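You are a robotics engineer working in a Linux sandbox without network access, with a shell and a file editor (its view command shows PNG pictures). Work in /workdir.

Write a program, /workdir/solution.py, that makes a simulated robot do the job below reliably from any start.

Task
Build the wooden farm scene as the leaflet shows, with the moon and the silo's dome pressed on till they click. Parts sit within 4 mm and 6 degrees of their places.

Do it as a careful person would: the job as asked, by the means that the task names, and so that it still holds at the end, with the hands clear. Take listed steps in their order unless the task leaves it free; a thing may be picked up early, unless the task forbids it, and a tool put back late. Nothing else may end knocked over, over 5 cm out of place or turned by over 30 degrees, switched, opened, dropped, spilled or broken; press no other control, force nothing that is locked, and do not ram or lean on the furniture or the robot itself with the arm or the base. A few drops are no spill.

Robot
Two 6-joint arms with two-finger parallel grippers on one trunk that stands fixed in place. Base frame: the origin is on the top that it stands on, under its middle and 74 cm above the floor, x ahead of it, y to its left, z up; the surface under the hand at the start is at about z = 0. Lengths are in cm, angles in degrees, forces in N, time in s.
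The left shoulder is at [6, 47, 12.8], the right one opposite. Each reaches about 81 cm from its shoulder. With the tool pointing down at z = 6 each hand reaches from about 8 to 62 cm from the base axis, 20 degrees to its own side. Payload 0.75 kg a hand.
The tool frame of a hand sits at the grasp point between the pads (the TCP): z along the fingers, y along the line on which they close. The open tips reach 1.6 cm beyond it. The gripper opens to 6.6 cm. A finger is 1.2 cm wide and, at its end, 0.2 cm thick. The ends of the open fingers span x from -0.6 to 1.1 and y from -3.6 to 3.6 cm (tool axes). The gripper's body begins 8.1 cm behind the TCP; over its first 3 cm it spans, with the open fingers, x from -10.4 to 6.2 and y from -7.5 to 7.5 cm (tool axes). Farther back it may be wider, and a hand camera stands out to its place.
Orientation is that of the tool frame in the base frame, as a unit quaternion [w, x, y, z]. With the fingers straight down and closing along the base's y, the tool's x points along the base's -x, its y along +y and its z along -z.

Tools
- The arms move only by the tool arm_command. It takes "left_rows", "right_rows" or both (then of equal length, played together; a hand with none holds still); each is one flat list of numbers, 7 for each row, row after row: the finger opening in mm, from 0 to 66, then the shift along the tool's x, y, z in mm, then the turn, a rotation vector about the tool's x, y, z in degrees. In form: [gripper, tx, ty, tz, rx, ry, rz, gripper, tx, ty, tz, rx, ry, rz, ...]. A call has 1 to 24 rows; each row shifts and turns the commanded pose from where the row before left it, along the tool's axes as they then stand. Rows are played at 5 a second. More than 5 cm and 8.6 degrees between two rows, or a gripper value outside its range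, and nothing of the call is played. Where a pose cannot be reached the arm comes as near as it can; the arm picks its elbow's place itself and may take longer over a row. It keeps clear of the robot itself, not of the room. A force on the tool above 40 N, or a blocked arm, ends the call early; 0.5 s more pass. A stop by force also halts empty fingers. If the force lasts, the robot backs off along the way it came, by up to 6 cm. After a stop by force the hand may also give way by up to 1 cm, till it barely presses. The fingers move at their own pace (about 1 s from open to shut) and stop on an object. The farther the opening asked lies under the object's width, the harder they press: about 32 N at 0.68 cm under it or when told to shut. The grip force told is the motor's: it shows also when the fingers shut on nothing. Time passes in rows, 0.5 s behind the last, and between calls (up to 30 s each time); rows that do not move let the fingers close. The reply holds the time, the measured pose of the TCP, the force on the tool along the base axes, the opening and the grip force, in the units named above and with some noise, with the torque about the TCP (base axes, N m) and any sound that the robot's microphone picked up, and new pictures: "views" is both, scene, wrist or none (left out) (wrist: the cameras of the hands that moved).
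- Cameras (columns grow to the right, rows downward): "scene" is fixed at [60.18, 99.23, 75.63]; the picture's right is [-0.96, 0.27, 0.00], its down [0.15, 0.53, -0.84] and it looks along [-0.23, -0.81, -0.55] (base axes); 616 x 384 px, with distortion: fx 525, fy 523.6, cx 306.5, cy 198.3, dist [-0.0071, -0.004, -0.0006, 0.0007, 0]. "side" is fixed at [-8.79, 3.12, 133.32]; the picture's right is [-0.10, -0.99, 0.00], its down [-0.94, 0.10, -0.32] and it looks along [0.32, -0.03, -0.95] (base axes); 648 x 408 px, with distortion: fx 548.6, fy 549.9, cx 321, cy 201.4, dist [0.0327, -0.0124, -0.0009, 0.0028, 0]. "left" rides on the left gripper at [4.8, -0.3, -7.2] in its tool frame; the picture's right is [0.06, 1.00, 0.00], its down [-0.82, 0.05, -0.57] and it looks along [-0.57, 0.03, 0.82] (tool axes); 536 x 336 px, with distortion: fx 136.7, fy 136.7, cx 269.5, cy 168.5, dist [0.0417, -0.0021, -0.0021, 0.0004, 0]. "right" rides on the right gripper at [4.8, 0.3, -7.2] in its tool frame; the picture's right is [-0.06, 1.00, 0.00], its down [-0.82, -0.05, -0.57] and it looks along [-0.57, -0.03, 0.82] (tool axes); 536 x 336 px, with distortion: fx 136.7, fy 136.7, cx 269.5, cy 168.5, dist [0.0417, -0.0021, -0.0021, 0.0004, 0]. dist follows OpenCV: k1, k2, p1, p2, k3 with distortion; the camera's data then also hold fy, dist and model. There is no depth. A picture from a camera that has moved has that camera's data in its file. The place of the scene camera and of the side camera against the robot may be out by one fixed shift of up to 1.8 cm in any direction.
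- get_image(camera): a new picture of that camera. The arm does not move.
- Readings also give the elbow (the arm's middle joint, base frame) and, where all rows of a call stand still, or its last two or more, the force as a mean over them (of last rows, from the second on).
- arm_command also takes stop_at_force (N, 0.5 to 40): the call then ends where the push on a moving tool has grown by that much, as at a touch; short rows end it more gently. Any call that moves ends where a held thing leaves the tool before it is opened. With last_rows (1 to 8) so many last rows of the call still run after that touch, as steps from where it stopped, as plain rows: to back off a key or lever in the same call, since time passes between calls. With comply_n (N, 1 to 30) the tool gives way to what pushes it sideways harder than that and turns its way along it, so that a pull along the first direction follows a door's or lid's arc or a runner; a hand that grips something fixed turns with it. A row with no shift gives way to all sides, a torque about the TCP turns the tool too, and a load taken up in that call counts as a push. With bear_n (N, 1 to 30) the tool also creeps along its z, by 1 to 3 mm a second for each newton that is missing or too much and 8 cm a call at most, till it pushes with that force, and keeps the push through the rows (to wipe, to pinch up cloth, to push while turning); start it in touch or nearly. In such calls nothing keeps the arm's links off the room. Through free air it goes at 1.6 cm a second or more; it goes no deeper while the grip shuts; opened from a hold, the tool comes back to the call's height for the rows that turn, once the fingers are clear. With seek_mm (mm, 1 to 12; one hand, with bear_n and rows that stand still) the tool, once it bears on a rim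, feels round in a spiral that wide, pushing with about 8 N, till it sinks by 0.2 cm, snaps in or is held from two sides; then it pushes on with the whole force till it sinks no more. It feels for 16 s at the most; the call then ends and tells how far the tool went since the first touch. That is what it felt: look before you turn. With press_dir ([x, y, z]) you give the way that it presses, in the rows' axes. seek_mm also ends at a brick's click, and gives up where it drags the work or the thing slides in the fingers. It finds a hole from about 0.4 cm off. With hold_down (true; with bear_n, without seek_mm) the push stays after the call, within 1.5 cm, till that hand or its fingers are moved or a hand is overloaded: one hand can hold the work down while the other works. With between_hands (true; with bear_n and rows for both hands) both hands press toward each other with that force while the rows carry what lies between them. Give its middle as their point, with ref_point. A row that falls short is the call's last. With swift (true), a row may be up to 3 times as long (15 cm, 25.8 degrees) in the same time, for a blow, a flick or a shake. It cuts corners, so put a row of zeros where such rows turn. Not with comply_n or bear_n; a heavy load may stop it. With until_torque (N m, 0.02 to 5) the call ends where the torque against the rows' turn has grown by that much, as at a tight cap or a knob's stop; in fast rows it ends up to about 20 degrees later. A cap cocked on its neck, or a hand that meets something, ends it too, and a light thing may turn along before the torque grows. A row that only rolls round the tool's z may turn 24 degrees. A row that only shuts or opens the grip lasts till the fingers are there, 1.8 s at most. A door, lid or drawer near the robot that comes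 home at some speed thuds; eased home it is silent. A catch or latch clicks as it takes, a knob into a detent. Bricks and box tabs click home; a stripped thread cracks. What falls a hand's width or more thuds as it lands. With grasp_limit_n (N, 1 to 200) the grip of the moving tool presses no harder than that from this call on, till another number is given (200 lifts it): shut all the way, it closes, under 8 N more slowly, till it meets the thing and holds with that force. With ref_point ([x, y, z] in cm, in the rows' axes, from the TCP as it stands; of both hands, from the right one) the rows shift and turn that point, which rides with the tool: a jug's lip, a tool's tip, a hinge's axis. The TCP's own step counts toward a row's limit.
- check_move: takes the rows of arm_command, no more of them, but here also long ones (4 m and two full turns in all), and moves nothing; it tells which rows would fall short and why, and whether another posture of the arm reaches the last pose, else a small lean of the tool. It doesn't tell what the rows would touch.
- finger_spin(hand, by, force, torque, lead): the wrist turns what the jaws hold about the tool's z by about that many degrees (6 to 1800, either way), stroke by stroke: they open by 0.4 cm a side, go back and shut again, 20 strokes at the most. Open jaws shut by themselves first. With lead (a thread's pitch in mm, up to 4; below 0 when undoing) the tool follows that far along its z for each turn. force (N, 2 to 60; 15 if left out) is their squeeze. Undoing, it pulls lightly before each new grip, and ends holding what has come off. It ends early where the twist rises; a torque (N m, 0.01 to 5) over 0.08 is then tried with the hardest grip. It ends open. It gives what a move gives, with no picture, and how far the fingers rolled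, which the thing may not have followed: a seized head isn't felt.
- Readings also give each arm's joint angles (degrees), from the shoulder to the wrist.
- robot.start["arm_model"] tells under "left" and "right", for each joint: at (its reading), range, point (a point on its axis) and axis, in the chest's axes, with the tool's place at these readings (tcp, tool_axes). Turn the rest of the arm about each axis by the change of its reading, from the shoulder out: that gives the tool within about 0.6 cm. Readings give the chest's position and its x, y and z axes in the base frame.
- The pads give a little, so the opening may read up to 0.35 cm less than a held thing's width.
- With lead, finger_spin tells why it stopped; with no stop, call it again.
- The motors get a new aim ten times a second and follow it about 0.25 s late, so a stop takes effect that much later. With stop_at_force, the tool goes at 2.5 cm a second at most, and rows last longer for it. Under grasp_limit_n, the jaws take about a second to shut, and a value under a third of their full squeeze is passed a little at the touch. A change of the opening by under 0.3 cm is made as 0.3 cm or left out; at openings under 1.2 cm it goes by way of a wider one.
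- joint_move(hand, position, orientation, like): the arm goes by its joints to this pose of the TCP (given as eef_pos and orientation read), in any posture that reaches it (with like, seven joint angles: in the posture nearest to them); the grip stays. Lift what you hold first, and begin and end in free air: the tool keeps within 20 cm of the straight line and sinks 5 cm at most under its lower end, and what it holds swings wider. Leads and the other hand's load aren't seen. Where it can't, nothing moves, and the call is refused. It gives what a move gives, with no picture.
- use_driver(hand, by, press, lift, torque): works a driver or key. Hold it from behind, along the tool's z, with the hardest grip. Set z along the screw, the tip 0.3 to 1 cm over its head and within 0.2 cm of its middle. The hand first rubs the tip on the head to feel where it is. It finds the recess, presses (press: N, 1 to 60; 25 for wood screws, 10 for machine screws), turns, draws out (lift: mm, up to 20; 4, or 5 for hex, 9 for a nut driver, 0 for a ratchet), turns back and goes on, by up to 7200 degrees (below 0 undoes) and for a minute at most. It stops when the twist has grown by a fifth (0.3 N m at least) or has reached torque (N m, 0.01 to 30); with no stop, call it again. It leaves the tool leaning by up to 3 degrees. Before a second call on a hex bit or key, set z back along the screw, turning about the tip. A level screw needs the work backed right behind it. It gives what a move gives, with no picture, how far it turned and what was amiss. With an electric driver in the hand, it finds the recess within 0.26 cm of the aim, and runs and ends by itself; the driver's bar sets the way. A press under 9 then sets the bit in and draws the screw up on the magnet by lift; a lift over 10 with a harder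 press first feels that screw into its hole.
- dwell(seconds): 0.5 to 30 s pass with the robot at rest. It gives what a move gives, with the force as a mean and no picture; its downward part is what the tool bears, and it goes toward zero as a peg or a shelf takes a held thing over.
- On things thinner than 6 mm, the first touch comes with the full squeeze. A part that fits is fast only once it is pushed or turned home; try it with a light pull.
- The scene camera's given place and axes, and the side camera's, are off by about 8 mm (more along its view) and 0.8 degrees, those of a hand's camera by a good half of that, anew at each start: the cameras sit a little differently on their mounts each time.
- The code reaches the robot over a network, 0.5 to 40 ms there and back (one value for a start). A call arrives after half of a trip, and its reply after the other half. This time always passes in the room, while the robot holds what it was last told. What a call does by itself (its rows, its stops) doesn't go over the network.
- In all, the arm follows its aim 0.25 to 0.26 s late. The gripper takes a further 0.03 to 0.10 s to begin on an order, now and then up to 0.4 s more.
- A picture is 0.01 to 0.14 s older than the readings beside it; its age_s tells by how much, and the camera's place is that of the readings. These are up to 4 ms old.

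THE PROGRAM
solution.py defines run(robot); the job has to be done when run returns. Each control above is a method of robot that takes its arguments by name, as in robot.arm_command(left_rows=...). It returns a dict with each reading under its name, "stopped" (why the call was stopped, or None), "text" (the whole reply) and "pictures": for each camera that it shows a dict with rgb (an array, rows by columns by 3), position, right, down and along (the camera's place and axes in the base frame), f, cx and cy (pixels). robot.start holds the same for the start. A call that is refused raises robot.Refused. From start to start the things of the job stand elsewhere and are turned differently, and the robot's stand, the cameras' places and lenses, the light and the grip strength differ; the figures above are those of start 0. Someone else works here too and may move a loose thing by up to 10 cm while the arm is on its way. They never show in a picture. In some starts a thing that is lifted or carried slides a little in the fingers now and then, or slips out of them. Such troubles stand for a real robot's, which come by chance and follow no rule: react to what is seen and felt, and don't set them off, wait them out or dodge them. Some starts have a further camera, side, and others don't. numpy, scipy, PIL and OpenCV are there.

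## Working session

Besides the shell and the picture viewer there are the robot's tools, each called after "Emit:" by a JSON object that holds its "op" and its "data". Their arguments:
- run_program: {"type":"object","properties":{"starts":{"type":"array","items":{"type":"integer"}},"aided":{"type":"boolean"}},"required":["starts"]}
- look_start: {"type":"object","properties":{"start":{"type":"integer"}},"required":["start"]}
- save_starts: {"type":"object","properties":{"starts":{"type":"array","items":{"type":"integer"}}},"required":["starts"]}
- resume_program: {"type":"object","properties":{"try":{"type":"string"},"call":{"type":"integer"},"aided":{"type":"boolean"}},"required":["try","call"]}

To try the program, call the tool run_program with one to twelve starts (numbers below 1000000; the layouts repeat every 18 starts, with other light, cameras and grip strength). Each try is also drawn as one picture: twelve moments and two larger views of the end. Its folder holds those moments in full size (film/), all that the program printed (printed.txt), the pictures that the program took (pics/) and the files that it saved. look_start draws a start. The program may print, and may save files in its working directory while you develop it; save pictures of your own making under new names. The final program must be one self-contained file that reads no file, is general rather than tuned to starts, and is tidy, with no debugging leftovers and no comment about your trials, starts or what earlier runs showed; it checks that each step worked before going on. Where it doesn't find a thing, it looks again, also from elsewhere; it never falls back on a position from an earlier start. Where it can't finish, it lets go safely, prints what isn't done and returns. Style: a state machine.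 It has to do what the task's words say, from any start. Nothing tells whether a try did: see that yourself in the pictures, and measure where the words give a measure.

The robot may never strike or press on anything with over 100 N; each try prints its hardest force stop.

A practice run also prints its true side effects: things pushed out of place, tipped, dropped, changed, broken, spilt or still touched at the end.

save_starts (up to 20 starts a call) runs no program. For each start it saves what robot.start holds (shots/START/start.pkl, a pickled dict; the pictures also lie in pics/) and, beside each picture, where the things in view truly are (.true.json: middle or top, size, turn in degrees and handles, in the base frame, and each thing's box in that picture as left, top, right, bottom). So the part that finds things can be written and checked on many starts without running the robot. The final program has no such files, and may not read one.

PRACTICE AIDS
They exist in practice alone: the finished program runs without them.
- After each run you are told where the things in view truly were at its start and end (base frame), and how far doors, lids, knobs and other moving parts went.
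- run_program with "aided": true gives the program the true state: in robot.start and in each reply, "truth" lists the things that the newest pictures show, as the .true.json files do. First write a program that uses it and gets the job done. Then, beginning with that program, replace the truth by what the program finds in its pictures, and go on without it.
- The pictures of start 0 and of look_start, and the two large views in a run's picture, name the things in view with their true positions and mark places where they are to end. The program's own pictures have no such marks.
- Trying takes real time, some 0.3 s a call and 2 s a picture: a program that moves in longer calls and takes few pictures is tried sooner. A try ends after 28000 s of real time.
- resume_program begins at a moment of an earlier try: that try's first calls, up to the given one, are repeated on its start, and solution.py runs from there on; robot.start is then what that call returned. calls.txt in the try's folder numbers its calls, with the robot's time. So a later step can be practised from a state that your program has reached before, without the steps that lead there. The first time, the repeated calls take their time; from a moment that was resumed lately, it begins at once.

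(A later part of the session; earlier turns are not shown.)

View /tmp/a.png

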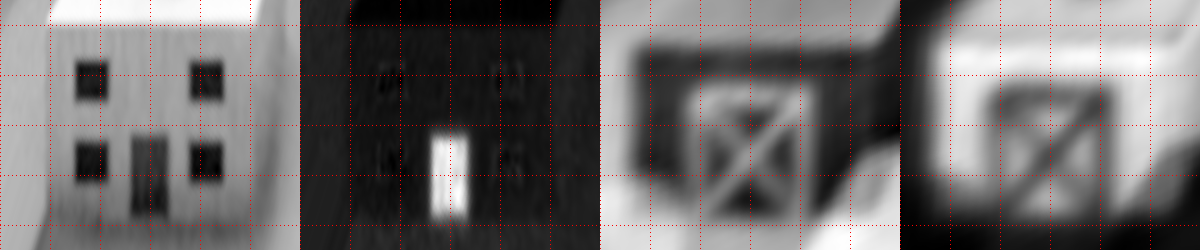

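```bash
cd /workdir/dev && wc -l *.py && cat a_base.py b_kit.py
```

```text
    66 H.py
     1 R.py
    28 ana.py
     7 build.py
    30 c1.py
     9 c2.py
    31 cap.py
    51 d1.py
    14 d2.py
    50 data.py
    20 e1.py
    46 e2.py
    24 e3.py
    24 e4.py
    15 e5.py
    13 ed.py
    38 explib.py
    10 f1.py
    25 f2.py
    21 g1.py
    16 k1.py
    34 k2.py
    36 k3.py
    13 k4.py
    26 kin.py
    26 l1.py
    27 l2.py
    35 m1.py
    83 mfit.py
    16 o1.py
    12 o2.py
    24 o3.py
    22 o4.py
     2 r0.py
    15 r1.py
     5 res.py
    30 sfit.py
  1691 sol.py
    10 t1.py
    26 t2.py
    23 t3.py
    37 util.py
    17 x.py
     2 y.py
  2751 totalcat: a_base.py: No such file or directory
cat: b_kit.py: No such file or directory
```

```bash
cd /workdir/dev && cat c_arm.py e_rig.py
```

```text
cat: c_arm.py: No such file or directory
cat: e_rig.py: No such file or directory
```

```bash
cd /workdir/dev && ls . src; cat build.py ed.py H.py r0.py res.py ana.py; cat src/a_base.py src/b_kit.py
```

```text
.:
H.py
R.py
ana.py
build.py
c1.py
c2.py
cams3.pkl
cap.py
col.pkl
d1.py
d2.py
data.py
e1.py
e2.py
e3.py
e4.py
e5.py
ed.py
explib.py
f1.py
f2.py
found.pkl
g1.py
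k1.py
k2.py
k3.py
k4.py
kcal.pkl
kin.py
l1.py
l2.py
m1.py
mfit.py
n
o1.py
o2.py
o3.py
o4.py
plinth.pkl
r0.py
r1.py
res.py
sfit.py
sol.py
src
t1.py
t2.py
t3.py
util.py
x.py
y.py

src:
a_base.py
b_kit.py
c_arm.py
d_see.py
e_rig.py
f_plan.py
g_scene.py
h_job.py
#!/usr/bin/env python3
"""build.py [extra.py ...] : concatenates src/*.py (+ extras) into /workdir/solution.py and dev/sol.py"""
import sys,glob
t=''.join(open(f).read() for f in sorted(glob.glob('/workdir/dev/src/*.py')))
open('/workdir/dev/sol.py','w').write(t)
if sys.argv[1:]!=['-']:
    open('/workdir/solution.py','w').write(t+''.join('\n\n'+open('/workdir/dev/'+f).read() for f in sys.argv[1:]))
def sub(f,a,b):
    f='/workdir/dev/'+(f if f.endswith('.py') else [g for g in __import__('glob').glob('src/*.py',root_dir='/workdir/dev') if g[4]==f][0])
    t=open(f).read(); assert t.count(a)==1,(f,a,t.count(a)); open(f,'w').write(t.replace(a,b))
def redef(f,name,new):
    """replaces def/class `name` (first match, any indent) by new text"""
    import re
    f='/workdir/dev/'+(f if f.endswith('.py') else [g for g in __import__('glob').glob('src/*.py',root_dir='/workdir/dev') if g[4]==f][0])
    L=open(f).read().split('\n'); I=[i for i,l in enumerate(L) if re.match(r'\s*(def|class) %s\b'%name,l)]; assert len(I)==1,(name,I); i=I[0]
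    ind=len(L[i])-len(L[i].lstrip()); j=i+1
    while j<len(L) and (not L[j].strip() or len(L[j])-len(L[j].lstrip())>ind): j+=1
    if new:
        while not L[j-1].strip(): j-=1
    open(f,'w').write('\n'.join(L[:i]+(new.strip('\n').split('\n') if new else [])+L[j:]))
# dev harness
import pickle, time, sys, traceback, base64
np.set_printoptions(suppress=True, linewidth=220, precision=2)
DEGS=np.array([1,1,1,DEG,DEG,DEG]); OUT=None; JOB=None; PICS=[]; FITS=[]; MOVES=[]; CALLS=[0]; TRUTH=[]
def note(*a):
    print(*[f'{x:.2f}' if isinstance(x,(float,np.floating)) else x for x in a],file=OUT or sys.stdout,flush=True)
class Spy:
    def __init__(s,r): s.r=r; s.start=r.start; s.Refused=r.Refused; s.last=None
    def __getattr__(s,n):
        def f(**k):
            CALLS[0]+=1; r=getattr(s.r,n)(**k); s.last=r
            odd=[l for l in r['text'].split('\n') if l.strip() and not l.startswith(('time_s','left_','right_','chest','picture','left joints','right joints'))] if n!='get_image' else []
            if odd: MOVES.append(('text',CALLS[0],odd))
            if r.get('stopped'): note('STOPPED',CALLS[0],r['stopped'])
            return r
        return f
def snapshot(j):
    s=j.scene; nm=lambda p:p and p.name
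    return dict(calls=CALLS[0],state=j.state.name,part=nm(j.part),held=nm(s.held),bodies={k:getattr(s,k).pose for k in('plinth','rack','mat','leaflet','bag')},
      parts={n:{k:v for k,v in vars(p).items() if k in('pose','seated','clicked','faced','tries')} for n,p in s.parts.items()},
      arms={a.hand:{k:(nm(v) if k=='load' else v and vars(v) if k=='grasp' else v) for k,v in vars(a).items()} for a in j.arms})
def restore(j,d):
    s=j.scene; P=s.parts; CALLS[0]=d['calls']; j.state=State[d['state']]; j.part=P.get(d['part']); s.held=P.get(d['held']); s.unseen=s.unseen[2:] if d['state']=='SURVEY' else []
    for k,v in d['bodies'].items(): getattr(s,k).pose=v
    for n,v in d['parts'].items(): vars(P[n]).update(v)
    for a in j.arms: vars(a).update(d['arms'][a.hand]); a.load=P.get(a.load); a.grasp=Grasp(a.grasp['tool'],a.grasp['pinch']) if isinstance(a.grasp,dict) else None
_fit=fit
def fit(views,guesses,*a,**k):
    r=_fit(views,guesses,*a,**k)
    if sys._getframe(1).f_code.co_name not in('search','attempt','best_fit'): keep(guesses)
    return r
_best_fit=best_fit
def best_fit(*a,**k):
    g=_best_fit(*a,**k); keep([g]); return g
def keep(guesses):
        FITS.append(dict(calls=CALLS[0],by=sys._getframe(2).f_code.co_name,part=JOB and JOB.part and JOB.part.name,poses=[g.pose for g in guesses],
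          edges=[[(getattr(e.view,'no',-1),np.float32(e.at+e.across*(e.miss-e.left)[:,None]),(e.weight>.3)&(abs(e.left)<.8)) for e in g.edges] for g in guesses]))
def make(robot,resume=None,cls=None):
    global JOB,OUT
    OUT=open('notes.txt','w'); spy=Spy(robot)
    if resume:
        d=pickle.loads(base64.b64decode(resume)); spy.start=d['start']; spy.joint_move=lambda **k:None
    j=JOB=(cls or Job)(spy); rig=j.rig; spy.__dict__.pop('joint_move',None)
    if resume: restore(j,d)
    view,follow=rig.view,rig.follow
    def v(arm,picture=None,**k):
        if picture is None:
            r=spy.get_image(camera=arm.hand); picture=r['pictures'][arm.hand]; TRUTH.append((CALLS[0],r.get('truth')))
        w=view(arm,picture,**k); w.no=len(PICS)
        PICS.append(dict(calls=CALLS[0],hand=arm.hand,pic={**picture,'rgb':cv2.imencode('.png',picture['rgb'])[1]},snap=snapshot(j))); return w
    def f(arm,path,blind=False,*a,**k):
        try: follow(arm,path,blind,*a,**k)
        finally:
            p=arm.load; MOVES.append(('move',CALLS[0],j.state.name,arm.hand,blind,arm.lag,arm.q-arm.meant,arm.force,arm.width,gap(inv(p.goal)@p.pose,np.eye(4))/DEGS if p is not None and hasattr(p,'seat') else None,arm.aim,arm.motors,arm.drag,arm.q,p is not None))
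    rig.view,rig.follow=v,f
    return j
def drive(j,until=lambda j:False,then=None):
    snaps=[]; st={k:v for k,v in j.rig.robot.start.items() if k not in('truth','arm_model','text')}; st['pictures']={h:{k:v for k,v in st['pictures'][h].items() if k!='rgb'} for h in HANDS}
    try:
        while True:
            snaps.append({**snapshot(j),'start':st})
            if j.state is State.DONE or until(j): break
            note(f'== {j.state.name} {j.part and j.part.name} call {CALLS[0]} cpu {time.process_time():.0f}'); j.step()
        if then: then(j)
    except Exception: note(traceback.format_exc()[-900:])
    finally: pickle.dump(dict(pics=PICS,fits=FITS,moves=MOVES,snaps=snaps,truth=TRUTH),open('log.pkl','wb'))
def run(robot):
    drive(make(robot,globals().get('RESUME')))
"""res.py RUN STATE PART [n] : writes R.py (RESUME string) for the n-th (default last) snapshot of that state, prints the call number"""
import sys,glob,pickle,base64
d=sorted(glob.glob(f'/workdir/runs/{sys.argv[1]}*'))[-1]; S=pickle.load(open(d+'/log.pkl','rb'))['snaps']
s=[s for s in S if s['state']==sys.argv[2] and str(s['part'])==sys.argv[3]][int(sys.argv[4]) if sys.argv[4:] else -1]
open('/workdir/dev/R.py','w').write('RESUME=%r\n'%base64.b64encode(pickle.dumps(s)).decode()); print(d.split('/')[-1],s['calls'])
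"""offline analysis of harness logs"""
from util import *
exec(open('/workdir/dev/sol.py').read()+open('/workdir/dev/H.py').read())
class Dummy:
    def __init__(s,st): s.start=st
    def joint_move(s,**k): pass
class Log:
    def __init__(s,pat=''):
        s.dir=sorted(glob.glob(f'/workdir/runs/{pat}*'))[-1]; vars(s).update(pickle.load(open(s.dir+'/log.pkl','rb'))); s.j=None
    def job(s,snap):
        s.j=s.j or Job(Dummy(s.snaps[0]['start'])); restore(s.j,snap); return s.j
    def rgb(s,k): return cv2.imdecode(s.pics[k]['pic']['rgb'],1)
    def view(s,k):
        p=s.pics[k]; j=s.job(p['snap']); v=j.rig.view(j.rig.arms[p['hand']],{**p['pic'],'rgb':s.rgb(k)}); v.no=k%len(s.pics); return v
    def show(s,f,which=0,k=4,pad=10,dots=True):
        ims=[]
        for m,(no,U,_) in enumerate(f['edges'][which]):
            im=up(s.rgb(no),k).copy()
            for g in f['edges'] if dots else ():
                for a,ok in zip(*g[m][1:]): cv2.circle(im,tuple(np.round((a+.5)*k-.5).astype(int)),1,(0,255,255) if ok else (255,0,255),-1)
            if len(U): lo=np.maximum(U.min(0)-pad,0).astype(int)*k; hi=(U.max(0)+pad).astype(int)*k; ims.append(im[lo[1]:hi[1],lo[0]:hi[0]][::-1,::-1])
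        return ims
    def trace(s,a=0,b=1e9):
        for m in s.moves:
            if a<=m[1]<=b:
                if m[0]=='move': print(m[1],m[2][:3],m[3][0],'b' if m[4] else ' ',*[f'{x:5.2f}' for x in m[5]],'|',*[f'{x:3.0f}' for x in m[7]],'|',*([f'{x:5.2f}' for x in m[9][:3]]+[f'{x:4.1f}' for x in m[9][3:]] if m[9] is not None else []))
def thumbs(ims,n,S=150):
    return grid([cv2.resize(i,None,fx=S/max(i.shape),fy=S/max(i.shape),interpolation=cv2.INTER_AREA) for i in ims],n)
"""Builds the wooden farm scene. Lengths are in cm; poses are 4 x 4 matrices."""
import itertools
from enum import Enum

import cv2
import numpy as np
from scipy.optimize import least_squares
from scipy.sparse.csgraph import dijkstra
from scipy.spatial import ConvexHull

HANDS = ("left", "right")
OTHER = {"left": "right", "right": "left"}
EX, EY, EZ = np.eye(3)
DEG = np.pi / 180


# ---------------------------------------------------------------- poses

def rot(vector):
    return cv2.Rodrigues(np.array(vector, float))[0]


def rotvec(R):
    v = np.array([R[2, 1] - R[1, 2], R[0, 2] - R[2, 0], R[1, 0] - R[0, 1]]) / 2
    sin, cos = norm(v), (R[0, 0] + R[1, 1] + R[2, 2] - 1) / 2
    if sin > 1e-6:
        return v * np.arctan2(sin, cos) / sin
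    return v if cos > 0 else cv2.Rodrigues(np.array(R[:3, :3]))[0].ravel()


def pose(R=None, p=(0, 0, 0)):
    T = np.eye(4)
    if R is not None:
        T[:3, :3] = R[:3, :3]
    T[:3, 3] = p
    return T


def shift(x=0, y=0, z=0):
    return pose(p=(x, y, z))


def turn(axis, degrees):
    return pose(rot(np.asarray(axis) * degrees * DEG))


def inv(T):
    return pose(T[:3, :3].T, -T[:3, :3].T @ T[:3, 3])


def apply(T, points):
    return np.asarray(points) @ T[:3, :3].T + T[:3, 3]


def nudge(T, d):
    """T shifted by d[:3] and turned about its own origin by d[3:], in the outer axes."""
    return pose(rot(d[3:]) @ T[:3, :3], T[:3, 3] + d[:3])


def gap(A, B):
    """The d for which nudge(B, d) is A."""
    return np.concatenate([A[:3, 3] - B[:3, 3], rotvec(A[:3, :3] @ B[:3, :3].T)])


def norm(v):
    v = np.asarray(v, float)
    return np.sqrt((v * v).sum(-1))


def unit(v):
    return np.asarray(v) / (norm(v)[..., None] + 1e-12)


def yaw_of(T):
    return np.arctan2(T[1, 0] - T[0, 1], T[0, 0] + T[1, 1]) / DEG


def tilt_of(T):
    return np.arccos(np.clip(T[2, 2], -1, 1)) / DEG


def wrap(degrees, period=360):
    return (degrees + period / 2) % period - period / 2


def quat_pose(q, p):
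    w, x, y, z = unit(q)
    return pose(np.array([[1 - 2 * (y * y + z * z), 2 * (x * y - w * z), 2 * (x * z + w * y)],
                          [2 * (x * y + w * z), 1 - 2 * (x * x + z * z), 2 * (y * z - w * x)],
                          [2 * (x * z - w * y), 2 * (y * z + w * x), 1 - 2 * (x * x + y * y)]]), p)


# ---------------------------------------------------------------- shapes

class Solid:
    """A convex body, used to find what is hidden and what would collide."""

    def __init__(self, corners):
        hull = ConvexHull(corners)
        planes = np.unique(hull.equations.round(5), axis=0)
        self.corners = np.asarray(corners, float)[hull.vertices]
        self.normals, self.offsets = planes[:, :3], planes[:, 3]
        self.low, self.high = self.corners.min(0), self.corners.max(0)
        self.centre = (self.low + self.high) / 2
        self.radius = norm(self.corners - self.centre).max()
        skin, pitch = [self.corners], np.clip(self.radius / 12, 0.35, 1.5)
        for face, k in itertools.product(range(len(hull.simplices)), range(3)):
            if face < hull.neighbors[face, k] and hull.equations[face, :3] @ hull.equations[hull.neighbors[face, k], :3] < 0.999:
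                a, b = hull.points[np.delete(hull.simplices[face], k)]
                skin.append(np.linspace(a, b, int(norm(b - a) / pitch) + 2))
        skin = np.vstack(skin)
        self.skin = skin[np.unique((skin / (0.8 * pitch)).round(), axis=0, return_index=True)[1]]

    def distance(self, points):
        beyond = norm(np.maximum(np.maximum(self.low - points, points - self.high), 0))
        facing = (points @ self.normals.T + self.offsets).max(1)
        return np.where(beyond > 0, np.maximum(beyond, facing), facing)

    def nearest(self, points, enough):
        """The least distance of these points, where it is under enough."""
        beyond = norm(np.maximum(np.maximum(self.low - points, points - self.high), 0))
        points = points[beyond <= max(enough, 0)]
        return self.distance(points).min() if len(points) else enough

    def entry(self, eye, rays, grow=0.0):
        """The share of each ray after which it enters the body; inf where it misses."""
        first = np.full(len(rays), np.inf)
        to = self.centre - eye
        near = np.flatnonzero(to @ to - (rays @ to) ** 2 / (rays * rays).sum(1) < (self.radius + 2 * grow + 0.1) ** 2)
        if len(near):
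            rate = rays[near] @ self.normals.T + 1e-12
            t = (grow - self.normals @ eye - self.offsets) / rate
            enter = np.where(rate < 0, t, 0).max(1).clip(0)
            leave = np.where(rate > 0, t, np.inf).min(1)
            first[near] = np.where(enter < leave, enter, np.inf)
        return first


class Shape:
    """A rigid thing: convex solids, and the edges that a camera can see on it."""

    def __init__(self):
        self.solids, self.edges, self.faces, self.patches = [], [], [], []

    def loft(self, rings, colour, frame=np.eye(4), top=None):
        """Adds a body through rings of points, anticlockwise about the way in which they are stacked."""
        rings = apply(frame, np.asarray(rings, float))
        levels, n = rings.shape[:2]
        points = rings.reshape(-1, 3)
        faces = [list(range(n))[::-1], list(range((levels - 1) * n, levels * n))]
        faces += [[k * n + i, k * n + (i + 1) % n, (k + 1) * n + (i + 1) % n, (k + 1) * n + i]
                  for k in range(levels - 1) for i in range(n)]
        sides = {}
        for number, face in enumerate(faces):
            corners = points[face]
            normal = unit(np.cross(corners, np.roll(corners, -1, 0)).sum(0))
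            paint = top if number == 1 and top else colour
            self.faces.append((corners, normal, paint, len(self.solids)))
            for a, b in zip(face, face[1:] + face[:1]):
                sides[a, b] = normal, paint
        self.edges += [(points[a], points[b], *sides[a, b], *sides[b, a], len(self.solids)) for a, b in sides if a < b]
        self.solids.append(Solid(points))
        return self

    def box(self, width, depth, foot, head, colour, at=(0, 0), top=None):
        return self.loft([[(*p, z) for p in rectangle(*at, width, depth)] for z in (foot, head)], colour, top=top)

    def slab(self, outline, depth, colour):
        """Adds a board whose front shows this anticlockwise outline in x and z."""
        return self.loft([[(x, y, z) for x, z in outline] for y in (depth / 2, -depth / 2)], colour)

    def lathe(self, profile, colour, frame=np.eye(4), sides=24):
        return self.loft([[(*p, z) for p in circle(0, 0, r, sides)] for r, z in profile], colour, frame)

    def paint(self, outline, frame, colour, ground, solid=0):
        """Adds a flat patch of colour, with an anticlockwise outline in the x and y of frame."""
        points = apply(frame, [(*p, 0) for p in outline])
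        self.patches.append((inv(frame), np.float32(outline), colour))
        self.edges += [(a, b, frame[:3, 2], colour, frame[:3, 2], ground, solid)
                       for a, b in zip(points, np.roll(points, -1, 0))]
        return self

    def join(self, other, frame):
        R = frame[:3, :3]
        self.edges += [(*apply(frame, [a, b]), R @ n1, c1, R @ n2, c2, owner + len(self.solids))
                       for a, b, n1, c1, n2, c2, owner in other.edges]
        self.solids += [Solid(apply(frame, solid.corners)) for solid in other.solids]
        return self

    def done(self, pitch=0.15):
        """Spreads sample points along the edges, leaving out the seams between solids."""
        a, b, n1, c1, n2, c2, owner = (np.array(column) for column in zip(*self.edges))
        count = np.maximum(1, (norm(b - a) / pitch).astype(int))
        edge = np.repeat(np.arange(len(a)), count)
        share = np.concatenate([(np.arange(n) + 0.5) / n for n in count])
        points, along = a[edge] + (b - a)[edge] * share[:, None], unit(b - a)[edge]
        inward = np.stack([np.cross(n1[edge], along), np.cross(along, n2[edge])], 1)
        normals = np.stack([n1, n2], 1)[edge]
        keep = np.ones(len(points), bool)
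        for (number, solid), side in itertools.product(enumerate(self.solids), (0, 1)):
            onward = points - 0.02 * inward[:, side] - 0.02 * normals[:, side]
            keep &= (owner[edge] == number) | (solid.distance(onward) > 0)
        self.points, self.along, self.inward, self.normals = points[keep], along[keep], inward[keep], normals[keep]
        self.edge, self.share = edge[keep], share[keep]
        self.length, self.owner = (norm(b - a) / count)[self.edge], owner[self.edge]
        self.colours = np.stack([c1, c2], 1)[self.edge]
        self.marked = ((n1 * n2).sum(1) < 0.8)[self.edge] | (c1 != c2)[self.edge]
        self.corners = np.vstack([solid.corners for solid in self.solids])
        self.centre = (self.corners.min(0) + self.corners.max(0)) / 2
        self.radius = norm(self.corners - self.centre).max()
        self.height = self.corners[:, 2].max()
        return self


def rectangle(x, y, width, depth):
    return [(x + i * width / 2, y + j * depth / 2) for i, j in ((-1, -1), (1, -1), (1, 1), (-1, 1))]


def circle(x, y, radius, sides=24):
    radius *= 1 + (np.pi / sides) ** 2 / 4
    return [(x + radius * np.cos(a), y + radius * np.sin(a)) for a in np.arange(sides) * 2 * np.pi / sides]


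class Body:
    def __init__(self, shape, place=None):
        self.shape, self.pose = shape, place

    @property
    def centre(self):
        return apply(self.pose, self.shape.centre)


# ---------------------------------------------------------------- the kit
# In a part's own axes x runs to the right, y to the back and z up from its lowest point.

MAT, DECK, BOARD, TAB, HOLE = 0.6, 3.2, 0.6, 1.2, 1.2
SLOTS = {"sky": (0, 7.8, 12), "wide hill": (0, 5.3, 9.6), "green hill": (-5.5, 3.2, 6), "ploughed hill": (5.5, 3.2, 4.8),
         "cow": (0, -7.2, 2.2), "left fence": (-7.5, -7.6, 3.6), "right fence": (7.5, -7.6, 3.6)}
RACK = {"sky": (0, 7.5), "wide hill": (0, 0), "green hill": (-6.5, -6.5), "ploughed hill": (6.5, -6.5),
        "cow": (0, -19.5), "left fence": (-6, -13), "right fence": (5, -13)}
HOLES = {"tall fir": (10, 0.6), "left fir": (-10, -4.6), "right fir": (10, -4.6), "autumn tree": (1.2, -3.6)}
PEGS = {"barn": (-6.2, -0.8), "house": (5.2, -1.4), "silo": (-1.2, 0.5)}
MOON_PEG = shift(3.5, -BOARD / 2, 12.25) @ turn(EX, 90)


def front(depth):
    return shift(y=-depth / 2) @ turn(EX, 90)


def plinth_shape():
    """The plinth, with its origin in the middle of its top."""
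    shape, top = Shape().box(24, 18.4, MAT - DECK, 0, "wood", top="grass"), np.eye(4)
    for x, y, length in SLOTS.values():
        shape.paint(rectangle(x, y, length + 0.06, BOARD + 0.06), top, "hole", "grass")
    for x, y in HOLES.values():
        shape.paint(circle(x, y, 0.43, 12), top, "hole", "grass")
    shape.paint(rectangle(*PEGS["barn"], 5, 3.6), top, "red", "grass").box(1, 1, 0, 1.1, "wood", PEGS["barn"])
    shape.paint(rectangle(*PEGS["house"], 4.2, 3.2), top, "white", "grass").box(1, 1, 0, 1.1, "wood", PEGS["house"])
    shape.paint(circle(*PEGS["silo"], 1.3), top, "grey", "grass")
    shape.lathe([(0.4, 0), (0.4, 0.95), (0.3, 1.1)], "wood", shift(*PEGS["silo"]), 12)
    return shape.paint([(-6.62, -2.65), (-5.99, -4.88), (-3.55, -6.83), (-3.31, -9.2), (-2.08, -9.2), (-2.4, -6.22),
                        (-4.94, -4.19), (-5.37, -2.65)], top, "sand", "grass").done()


def rack_shape():
    """The holders on the mat, with the origin on the table under the wide hill's."""
    shape = Shape()
    for name, at in RACK.items():
        shape.box(SLOTS[name][2] + 1.3, 2, MAT, MAT + TAB, "wood", at)
    for at in ((47, 6), (53, 6), (59, 6), (63.5, -0.5)):
        shape.box(2.4, 2.4, MAT, MAT + TAB, "wood", at)
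    return shape.done()


def table_things():
    """The mat, and the room to leave for the leaflet and the kit's bag, in the rack's axes."""
    mat = Shape().box(80, 34, 0, MAT, "mat", (27, -6.6))
    leaflet = Shape().loft([[(x, 13, 0), (x, 30, 0), (x, 28.6, 27)] for x in (1, 53)], "white")
    bag = Shape().loft([[(*p, z) for p in circle(81, y, r, 10)] for y, r, z in ((-1.5, 11, 0), (-1, 9.5, 4), (1, 5.5, 13))], "grey")
    return mat.done(5), leaflet.done(20), bag.done(20)


def fixtures():
    """The table, the mast and the arms' feet, in the base frame."""
    shapes = [Shape().box(110, 170, -5, 0, "table", (35, 0)), Shape().lathe([(6, 0), (6, 70)], "black", sides=8)]
    for y in (-47, 47):
        shapes.append(Shape().lathe([(10.5, 0), (10.5, 2.5)], "black", shift(6, y), 8).lathe([(7, 2.5), (6, 12)], "black", shift(6, y), 8))
    return [(shape.done(50), np.eye(4)) for shape in shapes]


def board_shape(name, colour, width, top, pieces=1):
    shape = Shape().slab(rectangle(0, TAB / 2, SLOTS[name][2], TAB), BOARD, colour)
    cuts = np.linspace(-width / 2, width / 2, pieces + 1)
    for left, right in zip(cuts, cuts[1:]):
        crest = [(x, top(x)) for x in np.linspace(right, left, 12 // pieces + 2)]
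        shape.slab([(left, TAB), (right, TAB)] + crest, BOARD, colour)
    return shape


def fence_shape():
    shape = Shape().slab(rectangle(0, TAB / 2, 3.6, TAB), BOARD, "white")
    for x in np.linspace(-2.4, 2.4, 5):
        shape.slab([(x - 0.6, TAB), (x + 0.6, TAB), (x + 0.6, 3.3), (x, 4), (x - 0.6, 3.3)], BOARD, "white")
    return shape


def cow_shape():
    shape = Shape().slab([(-1.35, TAB), (1.8, TAB), (1.8, 3.63), (1.57, 4.14), (-0.97, 4.14), (-1.5, 3.2)], BOARD, "black")
    shape.slab([(-1.5, 3.2), (-0.97, 4.14), (-1.37, 4.7), (-2.15, 4.43), (-2.5, 3.8)], BOARD, "black")
    for spot in ((-0.6, 3.06, 0.39), (0.7, 3.35, 0.5)):
        shape.paint(circle(*spot, 12), front(BOARD), "white", "black")
    return shape.slab(rectangle(0, TAB / 2, 2.2, TAB), BOARD, "black")


def tree_shape(crown, colour):
    return Shape().lathe([(0.33, 0), (0.4, 0.1), (0.4, crown[0][1])], "bark", sides=12).lathe(crown, colour, sides=16)


def fir_shape(height):
    upper = zip((1.14, 1.07, 0.95, 0.83, 0.6, 0.35, 0.06), np.linspace(3.3, height, 7))
    return tree_shape([(0.6, 2), (0.8, 2.3), (1.08, 2.7), *upper], "fir")


def ball(radius, middle, lowest):
    return [(radius * np.cos(a), middle + radius * np.sin(a)) for a in np.arange(lowest, 90, 14) * DEG]


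class Part(Body):
    """A piece of the kit.

    seat is its place on the piece that carries it, which it reaches along its own -z over depth.
    It looks the same after 1/turns of a full turn. pinches are (point, axis, width) for the fingers.
    """

    def __init__(self, name, shape, carrier, seat, depth, turns, pinches):
        super().__init__(shape.done())
        self.name, self.carrier, self.seat, self.depth, self.pinches = name, carrier, seat, depth, pinches
        self.kind = name.replace("left ", "").replace("right ", "")
        self.turns = np.array([turn(EZ, 360 * k / turns) for k in range(turns)])
        self.round = turns > 4
        number = np.argmax([np.prod(solid.high - solid.low) for solid in shape.solids])
        self.bulk = shape.solids[number]
        self.colour = next(colour for _, _, colour, owner in shape.faces if owner == number)
        self.seated = False

    @property
    def goal(self):
        return self.carrier.pose @ self.seat


def kit(plinth):
    """The parts in the order of the leaflet."""
    parts = {}

    def add(name, shape, seat, depth, turns, pinches, on=None):
        parts[name] = Part(name, shape, parts[on] if on else plinth, seat, depth, turns, pinches)

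    def flat(name, shape, spots, turns=1):
        add(name, shape, shift(*SLOTS[name][:2], -TAB), TAB, turns, [((x, 0, z), EY, BOARD) for x, z in spots])

    def across(width, depth, *heights):
        return [((0, 0, z), axis, size) for z in heights for axis, size in ((EX, width), (EY, depth))]

    def tree(name, shape, height, width):
        add(name, shape, shift(*HOLES[name], -HOLE), HOLE, 24, [((0, 0, height), EY, width)])

    sky = board_shape("sky", "navy", 21, lambda x: 15.5 - 2.2 * (x / 10.5) ** 2)
    flat("sky", sky.lathe([(0.4, 0), (0.4, 0.7)], "wood", MOON_PEG, 12), [(0, 13.8), (-2, 13.7), (-4, 13.5)])
    add("moon", Shape().lathe([(1.7, 0), (1.7, 1.1), (1.64, 1.22)], "cream"), MOON_PEG, 0.7, 24, [((0, 0, z), EY, 3.4) for z in (0.65, 0.85)], "sky")
    flat("wide hill", board_shape("wide hill", "lime", 21, lambda x: 8.5 - 0.9 * np.sin(x / 4), 4),
         [(-9.3, 7.9), (-8.7, 7.6), (-9.1, 6.8), (9.2, 6.8), (-1, 7.4)])
    flat("ploughed hill", board_shape("ploughed hill", "soil", 10, lambda x: 5.5 - 2.8 * ((x - 5) / 10) ** 2),
         [(4.2, 4.7), (3.9, 4.4), (4, 3.7), (0.5, 3.7), (-2, 2.8)])
    flat("green hill", board_shape("green hill", "pine", 10, lambda x: 6.1 - 3.2 * ((x + 5) / 10) ** 2),
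         [(-4.2, 5.3), (-3.9, 5), (-4, 4.2), (-0.5, 4.2), (2.5, 2.9)])
    add("house", Shape().box(4.2, 3.2, 0, 4, "white").box(1, 1, 4, 4.8, "wood"), shift(*PEGS["house"]), 1.1, 1,
        across(4.2, 3.2, 2.6))
    add("silo", Shape().lathe([(1.3, 0), (1.3, 6)], "grey").lathe([(0.4, 6), (0.4, 6.7)], "wood", sides=12),
        shift(*PEGS["silo"]), 1.1, 24, [((0, 0, 4.6), EY, 2.6)])
    add("barn", Shape().box(5, 3.6, 0, 3.6, "red").box(1, 1, 3.6, 4.4, "wood"), shift(*PEGS["barn"]), 1.1, 1,
        across(5, 3.6, 2.3))
    add("house roof", Shape().slab([(-2.4, 0), (2.4, 0), (2.4, 0.9), (0, 2.9), (-2.4, 0.9)], 3.6, "slate"),
        shift(z=4), 0.8, 2, [((0, 0, 1.3), EY, 3.6)], "house")
    add("dome", Shape().lathe([(1.45, 0)] + ball(1.45, 0.85, 0), "teal"), shift(z=6), 0.7, 24,
        [((0, 0, 0.7), EY, 2.9)], "silo")
    gambrel = [(-2.8, 0), (2.8, 0), (2.8, 0.9), (1.75, 2.25), (0, 2.9), (-1.75, 2.25), (-2.8, 0.9)]
    add("barn roof", Shape().slab(gambrel, 4, "maroon"), shift(z=3.6), 0.8, 2, [((0, 0, 1.4), EY, 4)], "barn")
    tree("tall fir", fir_shape(8.8), 3.4, 2.25)
    tree("left fir", fir_shape(6.8), 3.3, 2.25)
    tree("right fir", fir_shape(6.8), 3.3, 2.25)
    tree("autumn tree", tree_shape(ball(1.4, 4, -70), "orange"), 4, 2.8)
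    flat("cow", cow_shape(), [(0.1, 2.9)])
    flat("left fence", fence_shape(), [(0, 2.6)], 2)
    flat("right fence", fence_shape(), [(0, 2.6)], 2)
    return parts
```

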